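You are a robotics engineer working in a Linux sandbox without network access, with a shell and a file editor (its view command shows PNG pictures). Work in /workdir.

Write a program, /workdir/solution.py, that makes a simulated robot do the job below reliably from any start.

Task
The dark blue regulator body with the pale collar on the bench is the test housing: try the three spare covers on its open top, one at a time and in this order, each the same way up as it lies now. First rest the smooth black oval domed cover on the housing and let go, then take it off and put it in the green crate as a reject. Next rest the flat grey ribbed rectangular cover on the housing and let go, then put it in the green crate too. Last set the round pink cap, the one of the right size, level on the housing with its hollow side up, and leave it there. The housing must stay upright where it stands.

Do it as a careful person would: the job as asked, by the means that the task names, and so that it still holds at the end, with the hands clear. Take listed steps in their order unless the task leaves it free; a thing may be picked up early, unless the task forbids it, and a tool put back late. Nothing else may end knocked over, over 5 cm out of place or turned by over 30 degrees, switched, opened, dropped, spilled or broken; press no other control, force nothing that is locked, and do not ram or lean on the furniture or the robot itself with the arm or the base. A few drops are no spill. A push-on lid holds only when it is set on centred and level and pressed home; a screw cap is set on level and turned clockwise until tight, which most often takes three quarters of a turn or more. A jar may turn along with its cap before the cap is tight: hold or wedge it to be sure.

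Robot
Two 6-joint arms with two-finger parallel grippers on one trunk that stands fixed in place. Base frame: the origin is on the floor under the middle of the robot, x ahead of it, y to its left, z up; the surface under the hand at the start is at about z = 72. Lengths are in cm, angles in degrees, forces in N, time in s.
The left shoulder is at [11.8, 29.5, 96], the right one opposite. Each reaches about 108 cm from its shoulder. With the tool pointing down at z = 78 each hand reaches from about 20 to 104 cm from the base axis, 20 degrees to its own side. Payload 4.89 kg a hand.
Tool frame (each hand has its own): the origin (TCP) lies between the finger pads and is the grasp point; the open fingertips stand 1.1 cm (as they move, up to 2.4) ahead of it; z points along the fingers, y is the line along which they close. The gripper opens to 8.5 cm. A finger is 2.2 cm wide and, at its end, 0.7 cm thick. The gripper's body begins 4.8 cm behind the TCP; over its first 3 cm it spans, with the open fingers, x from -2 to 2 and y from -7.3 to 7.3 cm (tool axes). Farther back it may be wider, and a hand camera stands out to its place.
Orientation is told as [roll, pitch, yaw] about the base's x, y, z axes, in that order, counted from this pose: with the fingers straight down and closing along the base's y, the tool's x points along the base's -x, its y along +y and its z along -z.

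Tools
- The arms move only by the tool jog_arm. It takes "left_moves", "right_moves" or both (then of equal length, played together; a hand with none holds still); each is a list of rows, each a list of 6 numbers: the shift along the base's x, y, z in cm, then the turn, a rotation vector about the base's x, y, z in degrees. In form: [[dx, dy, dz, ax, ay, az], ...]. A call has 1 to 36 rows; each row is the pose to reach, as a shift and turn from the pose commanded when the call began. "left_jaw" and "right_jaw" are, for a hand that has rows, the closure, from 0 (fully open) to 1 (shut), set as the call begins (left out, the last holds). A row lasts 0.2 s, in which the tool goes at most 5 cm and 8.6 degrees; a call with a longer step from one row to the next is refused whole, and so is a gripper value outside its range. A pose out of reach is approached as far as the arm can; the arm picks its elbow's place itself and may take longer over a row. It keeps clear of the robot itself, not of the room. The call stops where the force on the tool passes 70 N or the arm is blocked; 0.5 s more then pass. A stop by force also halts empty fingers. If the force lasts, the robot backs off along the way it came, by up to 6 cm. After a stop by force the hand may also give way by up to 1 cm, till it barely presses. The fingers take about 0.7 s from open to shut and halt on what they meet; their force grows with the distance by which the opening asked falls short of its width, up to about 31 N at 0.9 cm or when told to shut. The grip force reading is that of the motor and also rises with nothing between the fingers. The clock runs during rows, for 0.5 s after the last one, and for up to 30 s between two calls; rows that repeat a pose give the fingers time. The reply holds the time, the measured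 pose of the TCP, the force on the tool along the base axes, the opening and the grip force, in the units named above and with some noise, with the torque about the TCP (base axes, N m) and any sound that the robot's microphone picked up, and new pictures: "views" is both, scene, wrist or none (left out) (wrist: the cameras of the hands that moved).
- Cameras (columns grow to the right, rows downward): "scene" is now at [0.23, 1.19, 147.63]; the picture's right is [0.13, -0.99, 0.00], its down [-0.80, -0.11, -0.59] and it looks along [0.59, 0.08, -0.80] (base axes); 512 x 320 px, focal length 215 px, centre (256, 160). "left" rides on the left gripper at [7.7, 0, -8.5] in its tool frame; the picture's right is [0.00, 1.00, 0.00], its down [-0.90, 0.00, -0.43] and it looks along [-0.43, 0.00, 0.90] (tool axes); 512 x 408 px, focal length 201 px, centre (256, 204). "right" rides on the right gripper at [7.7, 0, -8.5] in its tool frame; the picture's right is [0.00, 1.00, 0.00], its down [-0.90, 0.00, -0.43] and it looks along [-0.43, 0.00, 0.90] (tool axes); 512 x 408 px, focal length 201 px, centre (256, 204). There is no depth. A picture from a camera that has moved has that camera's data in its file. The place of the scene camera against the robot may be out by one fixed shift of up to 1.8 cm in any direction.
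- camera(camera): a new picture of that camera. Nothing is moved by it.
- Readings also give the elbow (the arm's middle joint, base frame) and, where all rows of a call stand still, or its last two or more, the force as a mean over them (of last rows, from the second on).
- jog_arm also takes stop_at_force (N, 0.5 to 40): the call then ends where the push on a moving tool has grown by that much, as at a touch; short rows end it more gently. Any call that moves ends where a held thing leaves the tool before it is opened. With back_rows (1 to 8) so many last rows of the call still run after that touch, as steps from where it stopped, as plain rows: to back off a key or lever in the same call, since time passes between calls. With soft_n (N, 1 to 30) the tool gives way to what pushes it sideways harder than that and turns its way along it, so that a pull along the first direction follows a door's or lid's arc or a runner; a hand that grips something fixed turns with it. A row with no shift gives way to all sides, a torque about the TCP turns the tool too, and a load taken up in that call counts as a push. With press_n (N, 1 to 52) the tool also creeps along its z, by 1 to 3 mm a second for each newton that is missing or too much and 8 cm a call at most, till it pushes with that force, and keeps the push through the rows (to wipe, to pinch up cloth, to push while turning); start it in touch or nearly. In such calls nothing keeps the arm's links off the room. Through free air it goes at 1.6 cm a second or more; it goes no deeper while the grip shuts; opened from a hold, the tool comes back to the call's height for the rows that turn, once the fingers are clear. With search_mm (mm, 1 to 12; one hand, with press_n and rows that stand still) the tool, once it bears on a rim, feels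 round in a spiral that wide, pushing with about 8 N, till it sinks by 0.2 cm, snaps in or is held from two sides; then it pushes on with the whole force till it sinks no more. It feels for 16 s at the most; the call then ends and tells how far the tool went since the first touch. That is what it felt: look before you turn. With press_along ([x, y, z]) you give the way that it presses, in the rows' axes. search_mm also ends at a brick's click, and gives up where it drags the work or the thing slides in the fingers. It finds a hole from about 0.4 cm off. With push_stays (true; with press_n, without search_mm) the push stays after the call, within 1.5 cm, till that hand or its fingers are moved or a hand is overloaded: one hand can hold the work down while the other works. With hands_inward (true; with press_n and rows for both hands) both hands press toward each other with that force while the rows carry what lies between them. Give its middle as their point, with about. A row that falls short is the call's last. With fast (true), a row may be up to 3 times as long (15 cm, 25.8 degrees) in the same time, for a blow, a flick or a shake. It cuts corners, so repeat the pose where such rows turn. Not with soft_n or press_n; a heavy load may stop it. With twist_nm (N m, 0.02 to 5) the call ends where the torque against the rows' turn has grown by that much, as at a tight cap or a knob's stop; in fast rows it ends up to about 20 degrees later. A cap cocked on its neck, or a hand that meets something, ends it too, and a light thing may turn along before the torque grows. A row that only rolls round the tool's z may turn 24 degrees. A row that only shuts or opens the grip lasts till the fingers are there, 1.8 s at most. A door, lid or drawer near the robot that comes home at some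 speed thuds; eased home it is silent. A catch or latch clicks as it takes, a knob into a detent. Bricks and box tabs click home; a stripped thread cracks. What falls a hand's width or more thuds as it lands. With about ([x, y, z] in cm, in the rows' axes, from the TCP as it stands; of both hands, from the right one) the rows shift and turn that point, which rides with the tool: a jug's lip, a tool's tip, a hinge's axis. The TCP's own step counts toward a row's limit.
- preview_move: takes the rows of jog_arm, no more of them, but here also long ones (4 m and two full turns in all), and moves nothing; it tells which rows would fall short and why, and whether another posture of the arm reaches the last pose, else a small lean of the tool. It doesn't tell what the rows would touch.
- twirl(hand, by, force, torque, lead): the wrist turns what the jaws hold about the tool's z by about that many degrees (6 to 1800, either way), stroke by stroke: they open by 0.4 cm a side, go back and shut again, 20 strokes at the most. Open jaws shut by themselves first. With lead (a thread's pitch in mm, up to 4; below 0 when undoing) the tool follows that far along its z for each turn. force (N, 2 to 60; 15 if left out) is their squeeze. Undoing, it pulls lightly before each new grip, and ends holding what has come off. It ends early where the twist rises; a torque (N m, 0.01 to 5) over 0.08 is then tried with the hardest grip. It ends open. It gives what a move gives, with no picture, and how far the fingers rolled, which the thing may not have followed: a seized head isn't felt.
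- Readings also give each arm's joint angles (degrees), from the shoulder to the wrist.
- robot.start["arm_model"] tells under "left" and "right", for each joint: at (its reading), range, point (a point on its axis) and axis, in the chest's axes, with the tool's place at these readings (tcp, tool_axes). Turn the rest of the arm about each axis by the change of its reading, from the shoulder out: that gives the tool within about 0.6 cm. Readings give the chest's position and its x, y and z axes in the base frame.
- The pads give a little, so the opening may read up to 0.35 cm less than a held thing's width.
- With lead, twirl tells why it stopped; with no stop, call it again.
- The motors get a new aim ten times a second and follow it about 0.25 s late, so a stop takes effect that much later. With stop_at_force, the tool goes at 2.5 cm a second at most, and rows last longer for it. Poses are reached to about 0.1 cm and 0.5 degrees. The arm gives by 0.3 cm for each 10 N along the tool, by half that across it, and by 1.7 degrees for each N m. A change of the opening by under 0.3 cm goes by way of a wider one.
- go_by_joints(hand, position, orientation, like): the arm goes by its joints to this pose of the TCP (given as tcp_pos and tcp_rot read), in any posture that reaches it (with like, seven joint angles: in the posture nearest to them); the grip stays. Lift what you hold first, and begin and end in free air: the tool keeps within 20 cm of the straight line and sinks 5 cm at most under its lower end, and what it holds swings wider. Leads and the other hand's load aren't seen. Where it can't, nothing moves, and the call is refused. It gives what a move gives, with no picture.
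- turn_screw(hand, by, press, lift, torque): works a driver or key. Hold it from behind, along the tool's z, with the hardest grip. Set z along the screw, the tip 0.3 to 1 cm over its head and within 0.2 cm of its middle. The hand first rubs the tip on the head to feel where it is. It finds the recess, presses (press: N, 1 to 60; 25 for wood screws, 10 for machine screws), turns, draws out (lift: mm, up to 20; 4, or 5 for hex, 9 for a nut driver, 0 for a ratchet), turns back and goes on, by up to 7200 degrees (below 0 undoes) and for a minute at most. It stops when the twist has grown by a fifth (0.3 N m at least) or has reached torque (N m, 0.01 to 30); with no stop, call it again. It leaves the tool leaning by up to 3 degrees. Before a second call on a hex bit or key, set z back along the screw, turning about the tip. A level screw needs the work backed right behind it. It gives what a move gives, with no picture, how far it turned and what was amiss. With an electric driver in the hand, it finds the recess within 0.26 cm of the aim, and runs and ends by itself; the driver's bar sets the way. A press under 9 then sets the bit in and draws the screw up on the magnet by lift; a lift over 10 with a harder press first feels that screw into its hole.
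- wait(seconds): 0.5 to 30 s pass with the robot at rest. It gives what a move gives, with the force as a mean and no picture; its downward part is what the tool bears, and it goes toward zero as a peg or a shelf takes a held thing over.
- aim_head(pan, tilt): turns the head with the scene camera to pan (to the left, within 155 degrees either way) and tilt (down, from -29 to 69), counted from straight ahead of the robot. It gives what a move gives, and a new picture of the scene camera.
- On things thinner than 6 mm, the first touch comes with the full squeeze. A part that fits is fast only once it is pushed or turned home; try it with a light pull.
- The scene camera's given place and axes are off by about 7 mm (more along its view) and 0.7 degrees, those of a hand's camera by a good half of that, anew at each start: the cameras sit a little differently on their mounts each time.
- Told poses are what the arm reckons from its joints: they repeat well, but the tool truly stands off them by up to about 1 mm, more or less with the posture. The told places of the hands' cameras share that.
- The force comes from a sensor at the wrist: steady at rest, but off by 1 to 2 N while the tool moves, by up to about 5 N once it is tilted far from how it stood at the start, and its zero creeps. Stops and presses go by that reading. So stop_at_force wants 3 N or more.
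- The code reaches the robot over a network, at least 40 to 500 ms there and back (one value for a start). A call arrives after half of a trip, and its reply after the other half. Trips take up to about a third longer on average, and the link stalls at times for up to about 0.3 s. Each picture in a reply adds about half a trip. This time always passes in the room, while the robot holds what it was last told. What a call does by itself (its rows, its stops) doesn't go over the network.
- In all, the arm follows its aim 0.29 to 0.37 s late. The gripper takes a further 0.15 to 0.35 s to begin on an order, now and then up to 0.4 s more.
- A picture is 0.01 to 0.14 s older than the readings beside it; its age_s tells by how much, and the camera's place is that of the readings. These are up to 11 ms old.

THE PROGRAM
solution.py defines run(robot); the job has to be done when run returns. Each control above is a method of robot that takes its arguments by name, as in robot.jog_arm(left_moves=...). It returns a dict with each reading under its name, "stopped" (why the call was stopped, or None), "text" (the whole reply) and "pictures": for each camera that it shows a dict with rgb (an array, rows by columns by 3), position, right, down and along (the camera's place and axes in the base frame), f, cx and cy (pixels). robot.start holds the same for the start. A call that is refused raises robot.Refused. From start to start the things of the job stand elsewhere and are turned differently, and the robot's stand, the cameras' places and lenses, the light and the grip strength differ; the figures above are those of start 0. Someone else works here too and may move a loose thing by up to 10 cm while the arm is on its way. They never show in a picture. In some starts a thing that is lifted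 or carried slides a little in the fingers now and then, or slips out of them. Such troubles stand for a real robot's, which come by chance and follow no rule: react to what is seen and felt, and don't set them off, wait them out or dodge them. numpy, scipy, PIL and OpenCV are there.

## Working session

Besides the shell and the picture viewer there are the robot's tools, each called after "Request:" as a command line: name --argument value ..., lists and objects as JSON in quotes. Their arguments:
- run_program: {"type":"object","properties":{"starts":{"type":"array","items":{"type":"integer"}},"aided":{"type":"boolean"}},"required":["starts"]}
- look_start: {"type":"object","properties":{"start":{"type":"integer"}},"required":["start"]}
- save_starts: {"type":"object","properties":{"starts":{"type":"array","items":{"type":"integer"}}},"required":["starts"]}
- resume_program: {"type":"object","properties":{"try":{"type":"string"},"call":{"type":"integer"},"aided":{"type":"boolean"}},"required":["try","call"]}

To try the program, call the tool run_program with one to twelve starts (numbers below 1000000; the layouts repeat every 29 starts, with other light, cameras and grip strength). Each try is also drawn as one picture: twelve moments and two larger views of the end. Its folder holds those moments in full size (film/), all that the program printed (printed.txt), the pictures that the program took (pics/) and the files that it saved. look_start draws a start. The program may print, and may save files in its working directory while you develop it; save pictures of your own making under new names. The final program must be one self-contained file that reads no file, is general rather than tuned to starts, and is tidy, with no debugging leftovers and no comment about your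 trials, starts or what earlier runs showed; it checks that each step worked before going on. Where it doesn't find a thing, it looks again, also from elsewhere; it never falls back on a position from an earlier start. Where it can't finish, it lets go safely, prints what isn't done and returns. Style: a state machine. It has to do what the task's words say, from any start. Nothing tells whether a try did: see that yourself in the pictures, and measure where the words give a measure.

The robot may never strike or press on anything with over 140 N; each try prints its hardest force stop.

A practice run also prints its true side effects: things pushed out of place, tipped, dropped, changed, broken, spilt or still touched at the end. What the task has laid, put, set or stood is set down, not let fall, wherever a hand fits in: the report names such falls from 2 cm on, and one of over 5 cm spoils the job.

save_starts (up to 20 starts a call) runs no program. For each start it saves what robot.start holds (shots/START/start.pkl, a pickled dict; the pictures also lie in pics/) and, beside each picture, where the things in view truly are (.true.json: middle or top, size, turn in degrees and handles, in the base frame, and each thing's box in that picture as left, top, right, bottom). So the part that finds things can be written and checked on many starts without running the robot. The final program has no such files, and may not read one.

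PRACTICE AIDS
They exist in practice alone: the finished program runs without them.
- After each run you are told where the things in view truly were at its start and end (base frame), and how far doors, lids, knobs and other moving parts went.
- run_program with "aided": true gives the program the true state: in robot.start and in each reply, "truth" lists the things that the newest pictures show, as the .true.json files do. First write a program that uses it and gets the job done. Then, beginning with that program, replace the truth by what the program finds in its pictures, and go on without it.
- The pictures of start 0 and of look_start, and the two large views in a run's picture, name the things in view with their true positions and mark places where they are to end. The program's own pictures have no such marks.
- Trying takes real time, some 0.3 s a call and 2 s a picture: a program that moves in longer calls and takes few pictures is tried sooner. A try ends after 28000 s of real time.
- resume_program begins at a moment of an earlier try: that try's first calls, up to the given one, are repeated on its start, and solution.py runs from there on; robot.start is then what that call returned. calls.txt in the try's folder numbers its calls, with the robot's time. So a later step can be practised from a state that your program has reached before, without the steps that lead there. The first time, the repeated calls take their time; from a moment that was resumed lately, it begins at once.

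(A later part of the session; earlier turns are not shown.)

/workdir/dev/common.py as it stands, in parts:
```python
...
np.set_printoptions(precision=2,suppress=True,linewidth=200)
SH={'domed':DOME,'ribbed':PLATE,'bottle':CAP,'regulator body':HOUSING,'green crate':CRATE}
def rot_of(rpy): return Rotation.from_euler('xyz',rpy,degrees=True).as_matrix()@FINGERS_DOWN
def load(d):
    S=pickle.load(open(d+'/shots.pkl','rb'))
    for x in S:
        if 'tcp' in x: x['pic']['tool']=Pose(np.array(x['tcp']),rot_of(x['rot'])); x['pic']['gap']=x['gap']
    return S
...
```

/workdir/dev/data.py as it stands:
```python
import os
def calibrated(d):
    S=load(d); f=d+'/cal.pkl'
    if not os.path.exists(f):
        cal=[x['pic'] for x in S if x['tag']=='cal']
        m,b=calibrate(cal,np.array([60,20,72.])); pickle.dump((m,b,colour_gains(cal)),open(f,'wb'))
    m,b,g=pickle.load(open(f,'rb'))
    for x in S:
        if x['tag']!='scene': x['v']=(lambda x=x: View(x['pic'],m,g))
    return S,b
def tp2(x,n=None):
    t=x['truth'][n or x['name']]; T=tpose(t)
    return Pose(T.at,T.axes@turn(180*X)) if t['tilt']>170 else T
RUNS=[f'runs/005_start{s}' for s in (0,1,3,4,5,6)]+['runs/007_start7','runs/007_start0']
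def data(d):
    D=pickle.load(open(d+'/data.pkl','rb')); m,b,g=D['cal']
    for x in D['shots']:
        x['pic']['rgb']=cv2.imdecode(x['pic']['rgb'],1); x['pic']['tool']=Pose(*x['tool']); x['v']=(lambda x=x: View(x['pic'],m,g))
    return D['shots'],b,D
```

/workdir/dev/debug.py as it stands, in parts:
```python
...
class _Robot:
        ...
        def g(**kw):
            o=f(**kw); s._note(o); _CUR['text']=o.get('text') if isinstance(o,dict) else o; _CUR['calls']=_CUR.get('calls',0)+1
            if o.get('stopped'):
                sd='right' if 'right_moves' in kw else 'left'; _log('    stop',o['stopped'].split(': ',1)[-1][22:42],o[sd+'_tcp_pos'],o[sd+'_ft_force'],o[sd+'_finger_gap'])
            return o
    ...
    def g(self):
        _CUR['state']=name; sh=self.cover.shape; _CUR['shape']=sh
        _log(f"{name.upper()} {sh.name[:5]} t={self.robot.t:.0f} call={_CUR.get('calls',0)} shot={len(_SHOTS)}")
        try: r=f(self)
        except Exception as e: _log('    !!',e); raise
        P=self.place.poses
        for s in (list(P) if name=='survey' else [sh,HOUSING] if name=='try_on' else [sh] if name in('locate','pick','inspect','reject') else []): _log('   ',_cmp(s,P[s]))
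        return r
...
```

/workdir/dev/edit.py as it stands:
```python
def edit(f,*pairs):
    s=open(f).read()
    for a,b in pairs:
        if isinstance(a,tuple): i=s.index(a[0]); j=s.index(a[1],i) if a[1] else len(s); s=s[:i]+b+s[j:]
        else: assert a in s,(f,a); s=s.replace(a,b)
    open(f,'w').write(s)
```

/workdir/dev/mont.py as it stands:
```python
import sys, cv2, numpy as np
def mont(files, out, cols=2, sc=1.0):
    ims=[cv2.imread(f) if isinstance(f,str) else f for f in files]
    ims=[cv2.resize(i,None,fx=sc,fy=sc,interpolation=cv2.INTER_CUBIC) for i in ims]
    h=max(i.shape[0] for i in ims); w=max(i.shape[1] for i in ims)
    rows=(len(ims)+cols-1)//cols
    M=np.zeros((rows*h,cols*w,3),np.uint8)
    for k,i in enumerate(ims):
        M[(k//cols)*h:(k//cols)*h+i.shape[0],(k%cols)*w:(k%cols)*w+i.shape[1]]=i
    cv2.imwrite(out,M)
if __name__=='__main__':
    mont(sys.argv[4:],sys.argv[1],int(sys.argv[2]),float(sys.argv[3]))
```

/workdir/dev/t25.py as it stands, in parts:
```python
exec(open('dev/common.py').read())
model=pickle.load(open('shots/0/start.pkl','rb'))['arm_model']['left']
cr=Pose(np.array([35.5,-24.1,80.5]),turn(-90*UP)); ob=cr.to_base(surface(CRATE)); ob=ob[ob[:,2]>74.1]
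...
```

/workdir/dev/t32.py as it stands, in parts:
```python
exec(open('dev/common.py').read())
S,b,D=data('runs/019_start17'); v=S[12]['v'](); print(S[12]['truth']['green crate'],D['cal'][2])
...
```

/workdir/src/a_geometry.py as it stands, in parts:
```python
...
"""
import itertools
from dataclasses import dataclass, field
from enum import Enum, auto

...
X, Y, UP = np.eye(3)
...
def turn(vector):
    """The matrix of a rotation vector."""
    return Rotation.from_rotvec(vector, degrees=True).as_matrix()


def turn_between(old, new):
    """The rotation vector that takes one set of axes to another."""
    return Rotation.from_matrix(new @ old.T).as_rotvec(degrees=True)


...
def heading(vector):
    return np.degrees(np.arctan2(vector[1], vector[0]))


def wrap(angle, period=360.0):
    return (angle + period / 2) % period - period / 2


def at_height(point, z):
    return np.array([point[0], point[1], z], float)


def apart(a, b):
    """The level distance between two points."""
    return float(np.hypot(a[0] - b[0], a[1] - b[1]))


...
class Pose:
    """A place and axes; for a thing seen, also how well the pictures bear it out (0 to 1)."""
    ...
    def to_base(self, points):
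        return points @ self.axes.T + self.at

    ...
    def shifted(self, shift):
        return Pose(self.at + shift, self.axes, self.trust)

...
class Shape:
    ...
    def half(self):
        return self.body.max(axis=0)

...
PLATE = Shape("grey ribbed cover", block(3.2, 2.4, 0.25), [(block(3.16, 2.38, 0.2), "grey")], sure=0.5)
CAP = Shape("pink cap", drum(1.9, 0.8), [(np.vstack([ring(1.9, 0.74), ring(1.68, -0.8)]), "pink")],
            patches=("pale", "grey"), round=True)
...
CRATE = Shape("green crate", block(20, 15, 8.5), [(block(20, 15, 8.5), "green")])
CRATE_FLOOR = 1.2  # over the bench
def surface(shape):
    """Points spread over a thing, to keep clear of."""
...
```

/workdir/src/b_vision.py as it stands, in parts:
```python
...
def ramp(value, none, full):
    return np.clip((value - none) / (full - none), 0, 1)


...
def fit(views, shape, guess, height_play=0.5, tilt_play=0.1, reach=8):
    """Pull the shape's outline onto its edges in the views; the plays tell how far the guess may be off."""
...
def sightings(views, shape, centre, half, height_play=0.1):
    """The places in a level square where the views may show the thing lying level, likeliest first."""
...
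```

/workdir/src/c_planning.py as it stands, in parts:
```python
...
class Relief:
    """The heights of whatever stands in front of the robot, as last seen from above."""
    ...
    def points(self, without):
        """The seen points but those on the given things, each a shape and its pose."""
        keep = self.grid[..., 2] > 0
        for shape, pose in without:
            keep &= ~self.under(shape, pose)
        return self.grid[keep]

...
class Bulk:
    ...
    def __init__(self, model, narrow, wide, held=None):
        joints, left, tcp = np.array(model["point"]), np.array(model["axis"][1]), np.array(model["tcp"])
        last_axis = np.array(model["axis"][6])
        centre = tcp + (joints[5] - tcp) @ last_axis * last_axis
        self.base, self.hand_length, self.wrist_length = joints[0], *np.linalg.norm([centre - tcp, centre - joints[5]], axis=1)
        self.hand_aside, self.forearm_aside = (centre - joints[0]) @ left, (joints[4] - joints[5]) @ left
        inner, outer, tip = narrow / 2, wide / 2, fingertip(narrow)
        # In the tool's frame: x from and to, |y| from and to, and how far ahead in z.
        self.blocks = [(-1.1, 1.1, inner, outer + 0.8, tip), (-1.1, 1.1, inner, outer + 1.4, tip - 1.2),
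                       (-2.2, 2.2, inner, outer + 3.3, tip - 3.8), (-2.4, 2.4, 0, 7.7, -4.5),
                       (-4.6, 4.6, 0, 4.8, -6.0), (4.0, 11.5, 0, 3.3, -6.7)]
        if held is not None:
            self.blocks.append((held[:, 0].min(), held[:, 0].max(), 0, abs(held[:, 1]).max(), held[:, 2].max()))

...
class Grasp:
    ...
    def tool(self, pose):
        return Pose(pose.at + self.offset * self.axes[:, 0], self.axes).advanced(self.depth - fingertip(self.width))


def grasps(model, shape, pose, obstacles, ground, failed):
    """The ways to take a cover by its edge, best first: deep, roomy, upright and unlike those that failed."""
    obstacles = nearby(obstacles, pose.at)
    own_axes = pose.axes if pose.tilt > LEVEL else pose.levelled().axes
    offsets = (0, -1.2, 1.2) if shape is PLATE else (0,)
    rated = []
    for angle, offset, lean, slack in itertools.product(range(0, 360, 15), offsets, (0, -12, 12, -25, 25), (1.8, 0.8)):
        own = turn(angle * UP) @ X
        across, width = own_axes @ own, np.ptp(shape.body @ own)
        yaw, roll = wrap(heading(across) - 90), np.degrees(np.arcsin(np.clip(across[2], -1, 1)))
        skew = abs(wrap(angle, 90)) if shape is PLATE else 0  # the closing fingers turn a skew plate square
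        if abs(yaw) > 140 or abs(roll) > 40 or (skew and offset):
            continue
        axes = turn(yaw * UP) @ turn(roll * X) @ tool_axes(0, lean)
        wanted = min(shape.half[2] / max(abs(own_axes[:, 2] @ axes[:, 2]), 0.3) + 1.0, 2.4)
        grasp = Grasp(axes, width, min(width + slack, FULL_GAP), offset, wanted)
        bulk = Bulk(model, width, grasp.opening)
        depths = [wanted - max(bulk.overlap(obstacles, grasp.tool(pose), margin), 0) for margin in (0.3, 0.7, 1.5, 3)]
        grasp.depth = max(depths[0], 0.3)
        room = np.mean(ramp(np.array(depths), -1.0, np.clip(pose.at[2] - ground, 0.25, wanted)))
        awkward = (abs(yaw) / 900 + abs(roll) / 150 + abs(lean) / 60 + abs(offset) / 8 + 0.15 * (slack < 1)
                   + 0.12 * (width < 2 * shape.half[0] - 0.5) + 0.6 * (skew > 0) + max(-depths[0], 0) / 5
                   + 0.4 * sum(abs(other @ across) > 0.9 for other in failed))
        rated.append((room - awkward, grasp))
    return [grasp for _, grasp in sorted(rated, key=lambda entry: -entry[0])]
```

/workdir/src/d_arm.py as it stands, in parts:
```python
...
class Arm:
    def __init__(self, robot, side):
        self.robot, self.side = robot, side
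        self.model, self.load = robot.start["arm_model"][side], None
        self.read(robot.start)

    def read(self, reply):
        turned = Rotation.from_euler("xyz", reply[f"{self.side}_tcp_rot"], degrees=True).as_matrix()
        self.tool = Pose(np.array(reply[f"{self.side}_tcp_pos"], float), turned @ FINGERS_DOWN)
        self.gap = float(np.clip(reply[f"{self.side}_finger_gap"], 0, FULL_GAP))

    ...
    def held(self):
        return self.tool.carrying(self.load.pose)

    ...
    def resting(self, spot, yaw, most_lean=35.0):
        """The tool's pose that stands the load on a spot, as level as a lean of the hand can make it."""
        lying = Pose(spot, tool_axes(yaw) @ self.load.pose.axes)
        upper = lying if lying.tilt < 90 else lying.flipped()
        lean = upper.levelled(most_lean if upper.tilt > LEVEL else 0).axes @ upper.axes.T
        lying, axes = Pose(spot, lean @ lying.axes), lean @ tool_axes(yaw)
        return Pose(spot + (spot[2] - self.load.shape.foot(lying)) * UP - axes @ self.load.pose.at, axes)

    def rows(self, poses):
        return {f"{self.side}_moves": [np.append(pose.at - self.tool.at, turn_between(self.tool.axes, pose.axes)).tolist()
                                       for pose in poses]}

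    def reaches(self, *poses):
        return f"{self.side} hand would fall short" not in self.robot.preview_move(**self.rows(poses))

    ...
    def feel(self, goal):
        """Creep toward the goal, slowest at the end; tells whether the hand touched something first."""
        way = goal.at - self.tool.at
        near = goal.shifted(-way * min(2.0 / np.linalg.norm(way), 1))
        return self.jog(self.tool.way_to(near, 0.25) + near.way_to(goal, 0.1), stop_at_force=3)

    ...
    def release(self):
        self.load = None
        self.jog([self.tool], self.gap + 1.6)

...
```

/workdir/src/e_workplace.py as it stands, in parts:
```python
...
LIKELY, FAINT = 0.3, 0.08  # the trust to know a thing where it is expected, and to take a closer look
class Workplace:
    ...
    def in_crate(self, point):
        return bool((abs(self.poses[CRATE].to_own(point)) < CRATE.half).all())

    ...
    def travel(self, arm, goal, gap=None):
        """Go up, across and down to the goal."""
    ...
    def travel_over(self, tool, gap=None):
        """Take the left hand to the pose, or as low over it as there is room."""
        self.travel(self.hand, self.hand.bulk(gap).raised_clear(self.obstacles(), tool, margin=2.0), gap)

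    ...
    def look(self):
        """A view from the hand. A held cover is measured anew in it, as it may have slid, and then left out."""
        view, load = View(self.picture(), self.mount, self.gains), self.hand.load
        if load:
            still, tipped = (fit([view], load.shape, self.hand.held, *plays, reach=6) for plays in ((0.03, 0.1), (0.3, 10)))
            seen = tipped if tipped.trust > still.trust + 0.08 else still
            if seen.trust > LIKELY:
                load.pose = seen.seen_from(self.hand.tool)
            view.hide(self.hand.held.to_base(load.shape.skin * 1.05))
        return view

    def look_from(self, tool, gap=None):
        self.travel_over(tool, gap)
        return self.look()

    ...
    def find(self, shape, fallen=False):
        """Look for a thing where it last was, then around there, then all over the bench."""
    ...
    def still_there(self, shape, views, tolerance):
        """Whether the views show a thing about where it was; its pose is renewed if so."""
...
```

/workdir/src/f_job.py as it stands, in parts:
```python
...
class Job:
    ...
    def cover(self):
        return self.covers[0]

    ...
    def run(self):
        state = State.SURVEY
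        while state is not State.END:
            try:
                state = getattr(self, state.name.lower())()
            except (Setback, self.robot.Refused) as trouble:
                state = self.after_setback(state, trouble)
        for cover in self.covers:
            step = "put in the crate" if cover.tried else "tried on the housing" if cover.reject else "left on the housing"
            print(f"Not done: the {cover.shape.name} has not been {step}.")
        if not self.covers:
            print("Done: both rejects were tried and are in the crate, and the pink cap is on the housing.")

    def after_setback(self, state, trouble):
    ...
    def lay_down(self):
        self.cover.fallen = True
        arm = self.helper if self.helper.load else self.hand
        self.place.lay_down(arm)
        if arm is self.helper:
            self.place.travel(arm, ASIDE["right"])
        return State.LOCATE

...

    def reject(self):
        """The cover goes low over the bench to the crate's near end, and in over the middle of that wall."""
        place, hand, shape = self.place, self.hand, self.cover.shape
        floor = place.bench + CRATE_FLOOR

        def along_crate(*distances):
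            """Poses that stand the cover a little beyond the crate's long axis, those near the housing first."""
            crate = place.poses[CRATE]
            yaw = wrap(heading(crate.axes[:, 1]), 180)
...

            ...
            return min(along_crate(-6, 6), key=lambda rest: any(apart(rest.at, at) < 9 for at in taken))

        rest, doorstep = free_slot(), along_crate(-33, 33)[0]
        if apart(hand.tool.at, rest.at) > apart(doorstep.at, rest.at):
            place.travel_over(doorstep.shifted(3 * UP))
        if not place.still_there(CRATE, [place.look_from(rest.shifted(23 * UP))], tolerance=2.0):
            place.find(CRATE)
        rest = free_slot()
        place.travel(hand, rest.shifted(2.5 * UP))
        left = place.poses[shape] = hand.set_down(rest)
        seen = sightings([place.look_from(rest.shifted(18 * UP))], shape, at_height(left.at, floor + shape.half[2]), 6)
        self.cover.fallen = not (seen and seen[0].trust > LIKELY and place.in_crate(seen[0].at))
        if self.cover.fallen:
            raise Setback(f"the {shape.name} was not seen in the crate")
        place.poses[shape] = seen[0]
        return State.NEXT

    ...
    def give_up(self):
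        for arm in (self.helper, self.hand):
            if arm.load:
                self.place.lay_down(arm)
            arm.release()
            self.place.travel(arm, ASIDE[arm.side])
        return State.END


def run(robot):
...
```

```bash
cd /workdir && cat > dev/t34.py <<'E'
exec(open('dev/common.py').read())
model=pickle.load(open('shots/0/start.pkl','rb'))['arm_model']['left']
for r in sys.argv[1:]:
    S,b,D=data(r)
    ks=[i for i,x in enumerate(S) if x['tag']=='pick' and x['name']=='ribbed' and x['poses']['ribbed'][0][2]>76.8 and apart(x['poses']['ribbed'][0],x['poses']['regulator body'][0])<1]
    if not ks: continue
    x=S[ks[0]]; P={SH[n]:Pose(*p) for n,p in x['poses'].items()}; R=Relief(); R.grid[...,2]=D['relief']
    ob=np.vstack([R.points(list(P.items())+[(CAP,Pose(*S[-1]['poses']['bottle']))])]+[p.to_base(surface(s)) for s,p in P.items() if s is not PLATE]); ob=ob[ob[:,2]>b+1.3]
    G=grasps(model,PLATE,P[PLATE],ob,b,[])
    print(r[5:],'plate yaw',round(wrap(heading(P[PLATE].axes[:,0]),180)),[(round(g.width,1),round(wrap(heading(g.axes[:,1])-90)),round(180-Pose(X,g.axes).tilt),g.offset,round(g.opening-g.width,1),round(g.depth,2)) for g in G[:3]].__repr__().replace('np.float64',''))
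E
python3 dev/t34.py runs/020_* runs/016_start12 runs/019_start17 runs/015_*
```

```text
020_start16 plate yaw 0 [((6.4), 90, 12, 0, (1.8), (1.26)), ((6.4), -90, 12, 0, (1.8), (1.26)), ((6.4), 90, 12, 0, (1.8), (1.26))]
020_start17 plate yaw 90 [((6.4), 0, 0, 0, (1.8), (1.25)), ((6.4), 0, 0, 1.2, (1.8), (1.25)), ((6.4), 0, 0, 0, (0.8), (1.25))]
020_start23 plate yaw 90 [((6.4), 0, 0, 0, (1.8), (1.25)), ((6.4), 0, 0, 1.2, (1.8), (1.25)), ((6.4), 0, 0, 0, (0.8), (1.25))]
020_start25 plate yaw 0 [((4.8), 0, 0, 0, (1.8), (0.37)), ((6.4), -90, 0, 0, (1.8), (1.25)), ((6.4), 90, 0, 0, (1.8), (1.25))]
020_start28 plate yaw 90 [((6.4), 0, 0, 0, (1.8), (1.25)), ((6.4), 0, 0, 1.2, (1.8), (1.25)), ((6.4), 0, 0, 0, (0.8), (1.25))]
020_start9 plate yaw 0 [((6.4), 90, 0, 0, (1.8), (1.25)), ((6.4), -90, 0, 0, (1.8), (1.25)), ((4.8), 0, 0, 0, (1.8), (0.54))]
016_start12 plate yaw 0 [((4.8), 0, 0, 0, (1.8), (0.35)), ((6.4), 90, 0, 0, (1.8), (1.25)), ((6.4), -90, 0, 0, (1.8), (1.25))]
019_start17 plate yaw 0 [((6.4), 90, 0, 0, (1.8), (1.25)), ((6.4), -90, 0, 0, (1.8), (1.25)), ((4.8), 0, 0, 0, (1.8), (0.34))]
015_start103 plate yaw 0 [((6.4), 90, 0, 0, (1.8), (1.25)), ((6.4), 90, 0, 0, (0.8), (1.25)), ((6.4), 90, 0, -1.2, (1.8), (1.25))]
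015_start104 plate yaw 90 [((6.4), 0, 0, 0, (1.8), (1.25)), ((6.4), 0, 0, 1.2, (1.8), (1.25)), ((6.4), 0, 0, 0, (0.8), (1.25))]
015_start11 plate yaw -90 [((6.4), 0, 0, 0, (1.8), (1.25)), ((6.4), 0, 0, 1.2, (1.8), (1.25)), ((6.4), 0, 0, 0, (0.8), (1.25))]
015_start14 plate yaw 90 [((6.4), 0, 0, 0, (1.8), (1.25)), ((6.4), 0, 0, 1.2, (1.8), (1.25)), ((6.4), 0, 0, 0, (0.8), (1.25))]
015_start19 plate yaw 90 [((6.4), 0, 0, 0, (1.8), (1.25)), ((6.4), 0, 0, 1.2, (1.8), (1.25)), ((6.4), 0, 0, 0, (0.8), (1.25))]
015_start25 plate yaw -30 [((6.4), 60, 0, 0, (1.8), (1.25)), ((6.4), -120, 0, 0, (1.8), (1.25)), ((4.8), -30, 0, 0, (1.8), (0.46))]
015_start27 plate yaw -90 [((6.4), 0, 0, 0, (1.8), (1.25)), ((6.4), 0, 0, 1.2, (1.8), (1.25)), ((6.4), 0, 0, 0, (0.8), (1.25))]
015_start7 plate yaw 90 [((6.4), 0, 0, 0, (1.8), (1.25)), ((6.4), 0, 0, 1.2, (1.8), (1.25)), ((6.4), 0, 0, 0, (0.8), (1.25))]
```

```bash
cd /workdir && cat > dev/t35.py <<'E'
exec(open('dev/common.py').read())
E0=[];E1=[]
for r in sorted(glob.glob('runs/01[0156789]_*')+glob.glob('runs/02*')):
    try: S,b,D=data(r)
    except Exception: continue
    for i,x in enumerate(S):
        if not x.get('held') or x['name'] not in x['truth']: continue
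        sh=SH[x['name']]; H=Pose(*x['held']); T=tp2(x); v=x['v']()
        if np.linalg.norm(H.at-T.at)>5: continue
        still,tipped=(fit([v],sh,H,*p,reach=6) for p in ((0.03,0.1),(0.3,10)))
        old=tipped if tipped.trust>still.trust+0.08 else still
        low=H.shifted(-0.5*UP)
        slid,tip2=(fit([v],sh,low,*p,reach=6) for p in ((0.5,0.1),(0.5,10)))
        c=[(still.trust,still),(slid.trust-0.03,slid),(tip2.trust-0.08,tip2)]
        k=int(np.argmax([a for a,_ in c])); new=c[k][1]
        e0,e1=apart(old.at,T.at),apart(new.at,T.at); E0.append(e0);E1.append(e1)
        if k or e0>0.33 or abs(H.at[2]-T.at[2])>0.25 or 4<x['truth'][x['name']]['tilt']<176: print(r[5:],i,x['tag'],x['name'],'true-held',T.at-H.at,'ttilt',x['truth'][x['name']]['tilt'],f'{H.tilt:.0f} | {e0:.2f} {e1:.2f} k{k}',*[f'{p.trust:.2f}/{apart(p.at,T.at):.2f}/{p.tilt:.0f}' for p in (still,slid,tip2)])
print(len(E0),np.percentile(E0,[50,90,99,100]),np.percentile(E1,[50,90,99,100]))
E
python3 dev/t35.py
```

```text
010_start0 18 try_on domed true-held [ 0.01 -0.06  0.14] ttilt 1 1 | 0.08 0.09 k1 0.86/0.08/1 0.93/0.09/1 0.93/0.12/1
010_start0 23 reject domed true-held [ 0.09 -0.02  0.09] ttilt 1 1 | 0.14 0.14 k1 0.77/0.08/1 0.91/0.14/1 0.91/0.14/1
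010_start1 23 reject domed true-held [-0.02  0.01  0.05] ttilt 3 1 | 0.07 0.12 k1 0.89/0.07/1 0.96/0.12/1 0.96/0.08/3
010_start4 43 reject domed true-held [ 0.09 -0.02 -0.13] ttilt 0 0 | 0.18 0.23 k1 0.86/0.18/0 0.90/0.23/0 0.88/0.16/5
010_start4 49 try_on ribbed true-held [ 0.16  0.   -0.13] ttilt 0 0 | 0.18 0.04 k1 0.65/0.18/0 0.73/0.04/0 0.72/0.05/2
010_start5 23 reject domed true-held [ 0.12  0.01 -0.04] ttilt 1 0 | 0.16 0.17 k1 0.76/0.11/0 0.94/0.17/0 0.93/0.15/3
010_start5 43 try_on ribbed true-held [ 0.05 -0.   -0.57] ttilt 11 0 | 0.40 0.40 k0 0.55/0.40/0 0.54/0.09/0 0.62/0.17/8
010_start5 48 reject ribbed true-held [ 0.19 -0.05 -0.42] ttilt 2 1 | 0.25 0.09 k2 0.54/0.20/1 0.50/0.62/1 0.73/0.09/6
011_start1 27 reject domed true-held [-0.03 -0.02 -0.01] ttilt 0 0 | 0.07 0.09 k1 0.81/0.06/0 0.96/0.09/0 0.97/0.06/2
011_start1 38 reject ribbed true-held [ 0.07 -0.02 -0.74] ttilt 0 0 | 0.46 0.14 k2 0.39/0.48/0 0.53/0.13/0 0.59/0.14/3
011_start1 44 try_on bottle true-held [-0.07  0.06  0.04] ttilt 2 1 | 0.09 0.12 k1 0.86/0.09/1 0.90/0.12/1 0.88/0.10/3
011_start8 22 try_on domed true-held [-0.13  0.14  0.19] ttilt 0 0 | 0.19 0.15 k1 0.84/0.16/0 0.91/0.15/0 0.91/0.21/4
011_start8 27 reject domed true-held [-0.01 -0.09 -0.  ] ttilt 11 0 | 0.12 0.34 k0 0.76/0.34/0 0.79/0.34/0 0.83/0.22/8
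011_start8 33 try_on ribbed true-held [-0.18  0.13 -0.05] ttilt 0 0 | 0.11 0.20 k1 0.65/0.11/0 0.70/0.20/0 0.68/0.17/3
011_start8 38 reject ribbed true-held [ 0.06  0.12 -0.22] ttilt 0 0 | 0.27 0.13 k1 0.66/0.27/0 0.73/0.13/0 0.73/0.11/2
011_start9 27 reject domed true-held [ 0.07 -0.04  0.05] ttilt 1 1 | 0.20 0.22 k1 0.65/0.14/1 0.87/0.22/1 0.89/0.19/6
015_start103 34 try_on domed true-held [-0.1  -0.01  0.07] ttilt 1 1 | 0.10 0.10 k1 0.92/0.10/1 0.97/0.10/1 0.98/0.04/5
015_start103 39 reject domed true-held [-0.06 -0.01  0.05] ttilt 0 0 | 0.10 0.13 k1 0.75/0.11/0 0.91/0.13/0 0.92/0.09/6
015_start104 27 reject domed true-held [-0.02  0.04 -0.05] ttilt 1 1 | 0.06 0.06 k1 0.88/0.06/1 0.93/0.06/1 0.87/0.07/4
015_start14 22 try_on domed true-held [-0.06  0.02  0.1 ] ttilt 1 1 | 0.12 0.08 k1 0.86/0.12/1 0.92/0.08/1 0.92/0.13/3
015_start14 27 reject domed true-held [-0.   -0.04  0.12] ttilt 2 0 | 0.12 0.13 k1 0.77/0.18/0 0.92/0.13/0 0.91/0.14/1
015_start14 33 try_on ribbed true-held [-0.    0.02 -0.06] ttilt 0 0 | 0.05 0.40 k1 0.63/0.05/0 0.67/0.40/0 0.71/0.22/3
015_start19 29 try_on domed true-held [-0.01 -0.09  0.31] ttilt 8 1 | 0.19 0.26 k1 0.66/0.59/1 0.90/0.26/1 0.90/0.19/4
015_start19 34 reject domed true-held [-0.01  0.08  0.  ] ttilt 5 1 | 0.23 0.23 k1 0.81/0.26/1 0.90/0.23/1 0.87/0.17/6
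015_start19 45 reject ribbed true-held [ 0.09 -0.06 -0.55] ttilt 1 0 | 0.26 0.12 k1 0.47/0.31/0 0.62/0.12/0 0.63/0.14/5
015_start25 22 try_on domed true-held [-0.37 -0.17  0.37] ttilt 5 0 | 0.13 0.07 k1 0.56/0.29/0 0.93/0.07/0 0.94/0.13/4
015_start25 27 reject domed true-held [-0.27  0.01  0.09] ttilt 4 0 | 0.19 0.22 k1 0.80/0.39/0 0.93/0.22/0 0.89/0.16/6
015_start27 24 try_on domed true-held [-0.35 -0.01  0.24] ttilt 1 1 | 0.10 0.09 k1 0.76/0.05/1 0.96/0.09/1 0.97/0.10/4
015_start27 29 reject domed true-held [0.07 0.06 0.03] ttilt 0 0 | 0.14 0.17 k1 0.83/0.08/0 0.90/0.17/0 0.90/0.14/6
015_start27 35 try_on ribbed true-held [ 0.03  0.02 -0.06] ttilt 0 0 | 0.12 0.14 k1 0.72/0.12/0 0.76/0.14/0 0.74/0.12/3
015_start7 27 reject domed true-held [0.   0.06 0.02] ttilt 0 0 | 0.10 0.14 k1 0.89/0.10/0 0.92/0.14/0 0.95/0.10/5
016_start10 41 reject domed true-held [ 0.01  0.05 -0.24] ttilt 175 172 | 0.17 0.12 k2 0.83/0.24/172 0.91/0.38/172 0.96/0.12/175
016_start10 59 reject ribbed true-held [-0.08  0.04 -0.15] ttilt 1 3 | 0.09 0.16 k1 0.73/0.09/3 0.76/0.16/3 0.75/0.03/1
016_start12 30 try_on domed true-held [ 0.11  0.01 -0.12] ttilt 7 7 | 0.06 0.06 k1 0.92/0.06/7 0.95/0.06/7 0.93/0.08/5
016_start12 31 try_on domed true-held [ 0.06  0.06 -0.13] ttilt 7 7 | 0.12 0.12 k0 0.96/0.12/7 0.96/0.11/7 0.95/0.10/7
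016_start12 32 try_on domed true-held [ 0.02  0.02 -0.19] ttilt 7 8 | 0.02 0.02 k0 0.95/0.02/8 0.94/0.03/8 0.96/0.06/7
016_start12 33 try_on domed true-held [ 0.04  0.07 -0.15] ttilt 7 7 | 0.04 0.04 k0 0.96/0.04/7 0.96/0.05/7 0.96/0.08/5
016_start12 35 try_on domed true-held [ 0.11 -0.01 -0.15] ttilt 7 7 | 0.04 0.04 k0 0.95/0.04/7 0.96/0.01/7 0.96/0.05/6
016_start12 36 try_on domed true-held [ 0.    0.05 -0.09] ttilt 7 7 | 0.07 0.07 k0 0.94/0.07/7 0.95/0.08/7 0.95/0.07/7
016_start12 37 try_on domed true-held [ 0.09  0.03 -0.18] ttilt 7 7 | 0.09 0.09 k0 0.95/0.09/7 0.96/0.08/7 0.95/0.12/6
016_start12 38 try_on domed true-held [ 0.08  0.03 -0.16] ttilt 7 7 | 0.06 0.06 k0 0.96/0.06/7 0.97/0.10/7 0.95/0.10/6
016_start12 40 try_on domed true-held [ 0.14  0.01 -0.08] ttilt 7 7 | 0.02 0.02 k0 0.93/0.02/7 0.93/0.05/7 0.95/0.04/4
016_start12 41 try_on domed true-held [ 0.01  0.04 -0.15] ttilt 7 7 | 0.06 0.06 k0 0.94/0.06/7 0.96/0.08/7 0.95/0.07/7
016_start12 42 try_on domed true-held [ 0.09 -0.03 -0.16] ttilt 7 8 | 0.01 0.01 k0 0.93/0.01/8 0.95/0.02/8 0.97/0.05/7
016_start12 43 try_on domed true-held [ 0.05 -0.01 -0.12] ttilt 7 7 | 0.10 0.10 k0 0.97/0.10/7 0.97/0.11/7 0.97/0.08/5
016_start12 56 reject domed true-held [ 0.06  0.22 -0.06] ttilt 15 0 | 0.26 0.29 k1 0.85/0.26/0 0.95/0.29/0 0.92/0.20/5
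016_start12 69 try_on ribbed true-held [ 0.09 -0.04 -0.08] ttilt 0 0 | 0.19 0.34 k1 0.62/0.19/0 0.65/0.34/0 0.64/0.25/1
016_start3 29 try_on domed true-held [ 0.02 -0.02 -0.08] ttilt 6 7 | 0.13 0.13 k0 0.94/0.13/7 0.96/0.15/7 0.96/0.14/6
016_start3 41 reject domed true-held [ 0.04 -0.03 -0.1 ] ttilt 2 2 | 0.10 0.17 k1 0.84/0.06/2 0.92/0.17/2 0.93/0.11/3
016_start6 41 reject domed true-held [ 0.05 -0.02 -0.15] ttilt 0 0 | 0.02 0.03 k1 0.90/0.02/0 0.93/0.03/0 0.85/0.08/4
018_start20 38 try_on domed true-held [-0.02  0.07  0.02] ttilt 0 1 | 0.13 0.13 k1 0.93/0.13/1 0.98/0.13/1 0.97/0.18/4
019_start17 41 reject domed true-held [ 0.07 -0.06 -0.01] ttilt 12 12 | 0.15 0.15 k0 0.83/0.15/12 0.82/0.20/12 0.80/0.11/7
019_start17 66 reject ribbed true-held [-0.11 -0.02 -0.05] ttilt 12 16 | 0.13 0.08 k2 0.43/0.27/16 0.46/0.77/16 0.57/0.08/11
019_start17 89 turn_over bottle true-held [-0.22  0.26  0.61] ttilt 180 180 | 0.06 0.01 k1 0.50/0.56/180 0.89/0.01/180 0.86/0.05/177
019_start22 55 reject domed true-held [-0.1   0.01 -0.21] ttilt 0 1 | 0.05 0.03 k1 0.85/0.05/1 0.91/0.03/1 0.91/0.04/1
019_start22 80 reject ribbed true-held [-0.05  0.02 -0.18] ttilt 158 160 | 0.02 0.11 k2 0.75/0.16/160 0.71/0.31/160 0.83/0.11/159
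019_start22 109 try_on bottle true-held [-0.06 -0.13  0.21] ttilt 7 0 | 0.10 0.10 k2 0.54/0.33/0 0.69/0.07/0 0.82/0.10/7
019_start23 41 reject domed true-held [ 0.16  0.   -0.31] ttilt 13 13 | 0.25 0.25 k0 0.95/0.25/13 0.96/0.24/13 0.96/0.22/11
019_start24 34 reject domed true-held [0.02 0.04 0.04] ttilt 25 24 | 0.08 0.08 k0 0.90/0.08/24 0.91/0.13/24 0.90/0.12/20
019_start24 59 reject ribbed true-held [-0.03  0.03 -0.02] ttilt 12 15 | 0.12 0.12 k0 0.46/0.12/15 0.36/0.41/15 0.46/0.10/12
019_start26 41 reject domed true-held [ 0.07 -0.06  0.02] ttilt 25 26 | 0.09 0.15 k1 0.90/0.09/26 0.93/0.15/26 0.90/0.12/19
019_start26 59 reject ribbed true-held [-0.01 -0.06 -0.12] ttilt 12 15 | 0.18 0.18 k0 0.66/0.18/15 0.63/0.31/15 0.64/0.06/11
020_start16 27 reject domed true-held [-0.07  0.02 -0.17] ttilt 12 12 | 0.05 0.05 k0 0.89/0.05/12 0.88/0.05/12 0.91/0.12/7
020_start16 38 reject ribbed true-held [-0.08  0.03 -0.02] ttilt 12 12 | 0.10 0.35 k1 0.77/0.10/12 0.80/0.35/12 0.81/0.26/10
020_start17 22 try_on domed true-held [ 0.   -0.05  0.03] ttilt 0 0 | 0.04 0.06 k1 0.83/0.04/0 0.91/0.06/0 0.90/0.11/5
020_start17 38 reject ribbed true-held [ 0.1   0.01 -0.09] ttilt 0 1 | 0.11 0.53 k1 0.65/0.11/1 0.69/0.53/1 0.73/0.12/4
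020_start25 45 reject ribbed true-held [-0.26 -0.03  0.07] ttilt 0 0 | 0.28 0.35 k1 0.83/0.28/0 0.87/0.35/0 0.87/0.29/1
020_start28 27 reject domed true-held [-0.01 -0.03 -0.01] ttilt 1 0 | 0.05 0.15 k1 0.83/0.05/0 0.89/0.15/0 0.88/0.11/5
020_start28 33 try_on ribbed true-held [-0.01  0.03 -0.02] ttilt 0 0 | 0.10 0.43 k1 0.67/0.10/0 0.72/0.43/0 0.67/0.16/4
020_start9 22 try_on domed true-held [-0.02  0.03  0.01] ttilt 1 1 | 0.03 0.05 k1 0.85/0.03/1 0.90/0.05/1 0.91/0.08/1
020_start9 34 reject domed true-held [ 0.06 -0.03  0.07] ttilt 1 1 | 0.08 0.11 k1 0.82/0.08/0 0.89/0.11/0 0.88/0.09/2
020_start9 45 reject ribbed true-held [-0.02  0.   -0.91] ttilt 1 0 | 0.64 0.16 k1 0.35/0.69/0 0.81/0.16/0 0.80/0.18/1
180 [0.1  0.18 0.41 0.64] [0.1  0.19 0.4  0.53]
```

```bash
cd /workdir && python3 - <<'E'
import sys; sys.path.insert(0,'dev')
from edit import edit
edit('src/e_workplace.py',
(('            still, tipped = (fit','            if seen.trust > LIKELY:\n                load.pose'),
'''            still = fit([view], load.shape, self.hand.held, height_play=0.03, reach=6)
            slid = fit([view], load.shape, self.hand.held.shifted(-0.5 * UP), tilt_play=10, reach=6)
            seen = slid if slid.trust > still.trust + 0.06 else still
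'''))
edit('src/c_planning.py',
(('        room = np.mean(ramp(np.array(depths)','    return [grasp for _, grasp in sorted'),
'''        possible = np.clip(pose.at[2] - ground, 0.25, wanted)
        room = np.mean(ramp(np.array(depths), -1.0, possible))
        awkward = (abs(yaw) / 900 + abs(roll) / 150 + abs(lean) / 60 + abs(offset) / 8 + 0.15 * (slack < 1)
                   + 0.12 * (width < 2 * shape.half[0] - 0.5) + 0.6 * (skew > 0)
                   + 0.4 * sum(abs(other @ across) > 0.9 for other in failed))
        rated.append((min(depths[0], possible) / 3 + room - awkward, grasp))
'''))
edit('src/f_job.py',
(('    def reject(self):','        place.travel(hand, rest.shifted(2.5 * UP))\n        left'),
'''    def along_crate(self, distance):
        """The two poses that stand the cover that far from the crate's middle, the one nearer the housing first."""
        crate, floor = self.place.poses[CRATE], self.place.bench + CRATE_FLOOR
        yaw = wrap(heading(crate.axes[:, 1]), 180)
        spots = sorted((crate.at + turn(yaw * UP) @ (3, way * distance, 0) for way in (-1, 1)),
                       key=lambda spot: apart(spot, self.seat))
        return [self.hand.resting(at_height(spot, floor), yaw, most_lean=0) for spot in spots]

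    def free_slot(self):
        taken = [pose.at for shape, pose in self.place.poses.items() if shape not in (self.cover.shape, CRATE)]
        return min(self.along_crate(6), key=lambda rest: any(apart(rest.at, at) < 9 for at in taken))

    def bring_over_crate(self):
        """Carry the cover low over the bench to the crate's near end, and in over the middle of that wall."""
        place, rest, doorstep = self.place, self.free_slot(), self.along_crate(33)[0]
        if apart(self.hand.tool.at, rest.at) > apart(doorstep.at, rest.at):
            place.travel_over(doorstep.shifted(3 * UP))
        if not place.still_there(CRATE, [place.look_from(rest.shifted(23 * UP))], tolerance=2.0):
            place.find(CRATE)

    def reject(self):
        place, hand, shape = self.place, self.hand, self.cover.shape
        if not place.in_crate(hand.held.at):
            self.bring_over_crate()
        rest = self.free_slot()
'''),
('''        seen = sightings([place.look_from(rest.shifted(18 * UP))], shape, at_height(left.at, floor + shape.half[2]), 6)
''','''        expected = at_height(left.at, place.bench + CRATE_FLOOR + shape.half[2])
        seen = sightings([place.look_from(rest.shifted(18 * UP))], shape, expected, 6)
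'''))
E
python3 dev/t34.py runs/020_* runs/016_start12 runs/019_start17 | cut -c1-110; awk 'length>120{print FILENAME":"FNR": "length}' src/*.py
```

```text
020_start16 plate yaw 0 [((6.4), 90, 12, 0, (1.8), (1.26)), ((6.4), -90, 12, 0, (1.8), (1.26)), ((6.4), 90, 12
020_start17 plate yaw 90 [((6.4), 0, 0, 0, (1.8), (1.25)), ((6.4), 0, 0, 1.2, (1.8), (1.25)), ((6.4), 0, 0, 0,
020_start23 plate yaw 90 [((6.4), 0, 0, 0, (1.8), (1.25)), ((6.4), 0, 0, 1.2, (1.8), (1.25)), ((6.4), 0, 0, 0,
020_start25 plate yaw 0 [((6.4), -90, 0, 0, (1.8), (1.25)), ((6.4), 90, 0, 0, (1.8), (1.25)), ((6.4), -90, 0, 
020_start28 plate yaw 90 [((6.4), 0, 0, 0, (1.8), (1.25)), ((6.4), 0, 0, 1.2, (1.8), (1.25)), ((6.4), 0, 0, 0,
020_start9 plate yaw 0 [((6.4), 90, 0, 0, (1.8), (1.25)), ((6.4), -90, 0, 0, (1.8), (1.25)), ((6.4), 90, 0, 0,
016_start12 plate yaw 0 [((6.4), 90, 0, 0, (1.8), (1.25)), ((6.4), -90, 0, 0, (1.8), (1.25)), ((6.4), 90, 0, 0
019_start17 plate yaw 0 [((6.4), 90, 0, 0, (1.8), (1.25)), ((6.4), -90, 0, 0, (1.8), (1.25)), ((6.4), 90, 0, -
src/c_planning.py:96: 127
src/d_arm.py:60: 122
src/f_job.py:58: 123
```

```bash
cd /workdir && python3 - <<'E'
import sys; sys.path.insert(0,'dev')
from edit import edit
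edit('src/a_geometry.py',('import itertools\n','import itertools\nfrom contextlib import suppress\n'))
edit('src/c_planning.py',
('''        self.base, self.hand_length, self.wrist_length = joints[0], *np.linalg.norm([centre - tcp, centre - joints[5]], axis=1)
''','''        self.base = joints[0]
        self.hand_length, self.wrist_length = np.linalg.norm([centre - tcp, centre - joints[5]], axis=1)
'''))
edit('src/d_arm.py',
(('        return {f"{self.side}_moves": [np.append','\n    def reaches'),
'''        rows = [np.append(pose.at - self.tool.at, turn_between(self.tool.axes, pose.axes)).tolist() for pose in poses]
        return {f"{self.side}_moves": rows}
'''))
edit('src/f_job.py',
(('        for cover in self.covers:\n            step =','        if not self.covers:\n            print("Done'),
'''        for cover in self.covers:
            if not cover.tried:
                print(f"Not done: the {cover.shape.name} has not been set on the housing.")
            if cover.reject:
                print(f"Not done: the {cover.shape.name} has not been put in the crate.")
'''),
('''            if arm.load:
                self.place.lay_down(arm)
            arm.release()
''','''            if arm.load:
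                with suppress(Setback):
                    self.place.lay_down(arm)
            if arm.load:
                arm.feel(Pose(at_height(arm.tool.at, self.place.bench), arm.tool.axes))
            arm.release()
'''))
E
cat src/*.py > solution.py; awk 'length>120{print FILENAME":"FNR": "length}' solution.py; python3 - <<'E'
import ast,re,collections
s=open('solution.py').read(); t=ast.parse(s)
names=collections.Counter(re.findall(r'[A-Za-z_]\w*',s))
for n in ast.walk(t):
    if isinstance(n,(ast.FunctionDef,ast.ClassDef)) and names[n.name]<2: print('unused def',n.name)
    if isinstance(n,ast.alias) and names[(n.asname or n.name)]<2: print('unused import',n.name)
    if isinstance(n,ast.FunctionDef):
        st={x.id for x in ast.walk(n) if isinstance(x,ast.Name) and isinstance(x.ctx,ast.Store)}|{a.arg for a in n.args.args}
        ld={x.id for x in ast.walk(n) if isinstance(x,ast.Name) and isinstance(x.ctx,ast.Load)}
        if st-ld-{'_','self'}: print(n.name,st-ld-{'_','self'})
for n in t.body:
    if isinstance(n,ast.Assign):
        for x in ast.walk(n.targets[0]):
            if isinstance(x,ast.Name) and names[x.id]<2: print('unused',x.id)
exec(s,{'__name__':'__main__'})
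E
grep -n -i -E "truth|open\(|pickle|debug|start [0-9]|trial" solution.py; wc -l solution.py
```

```text
unused def locate
unused def pick
unused def turn_over
unused def try_on
unused def inspect
unused def recover
unused def give_up
1332 solution.py
```

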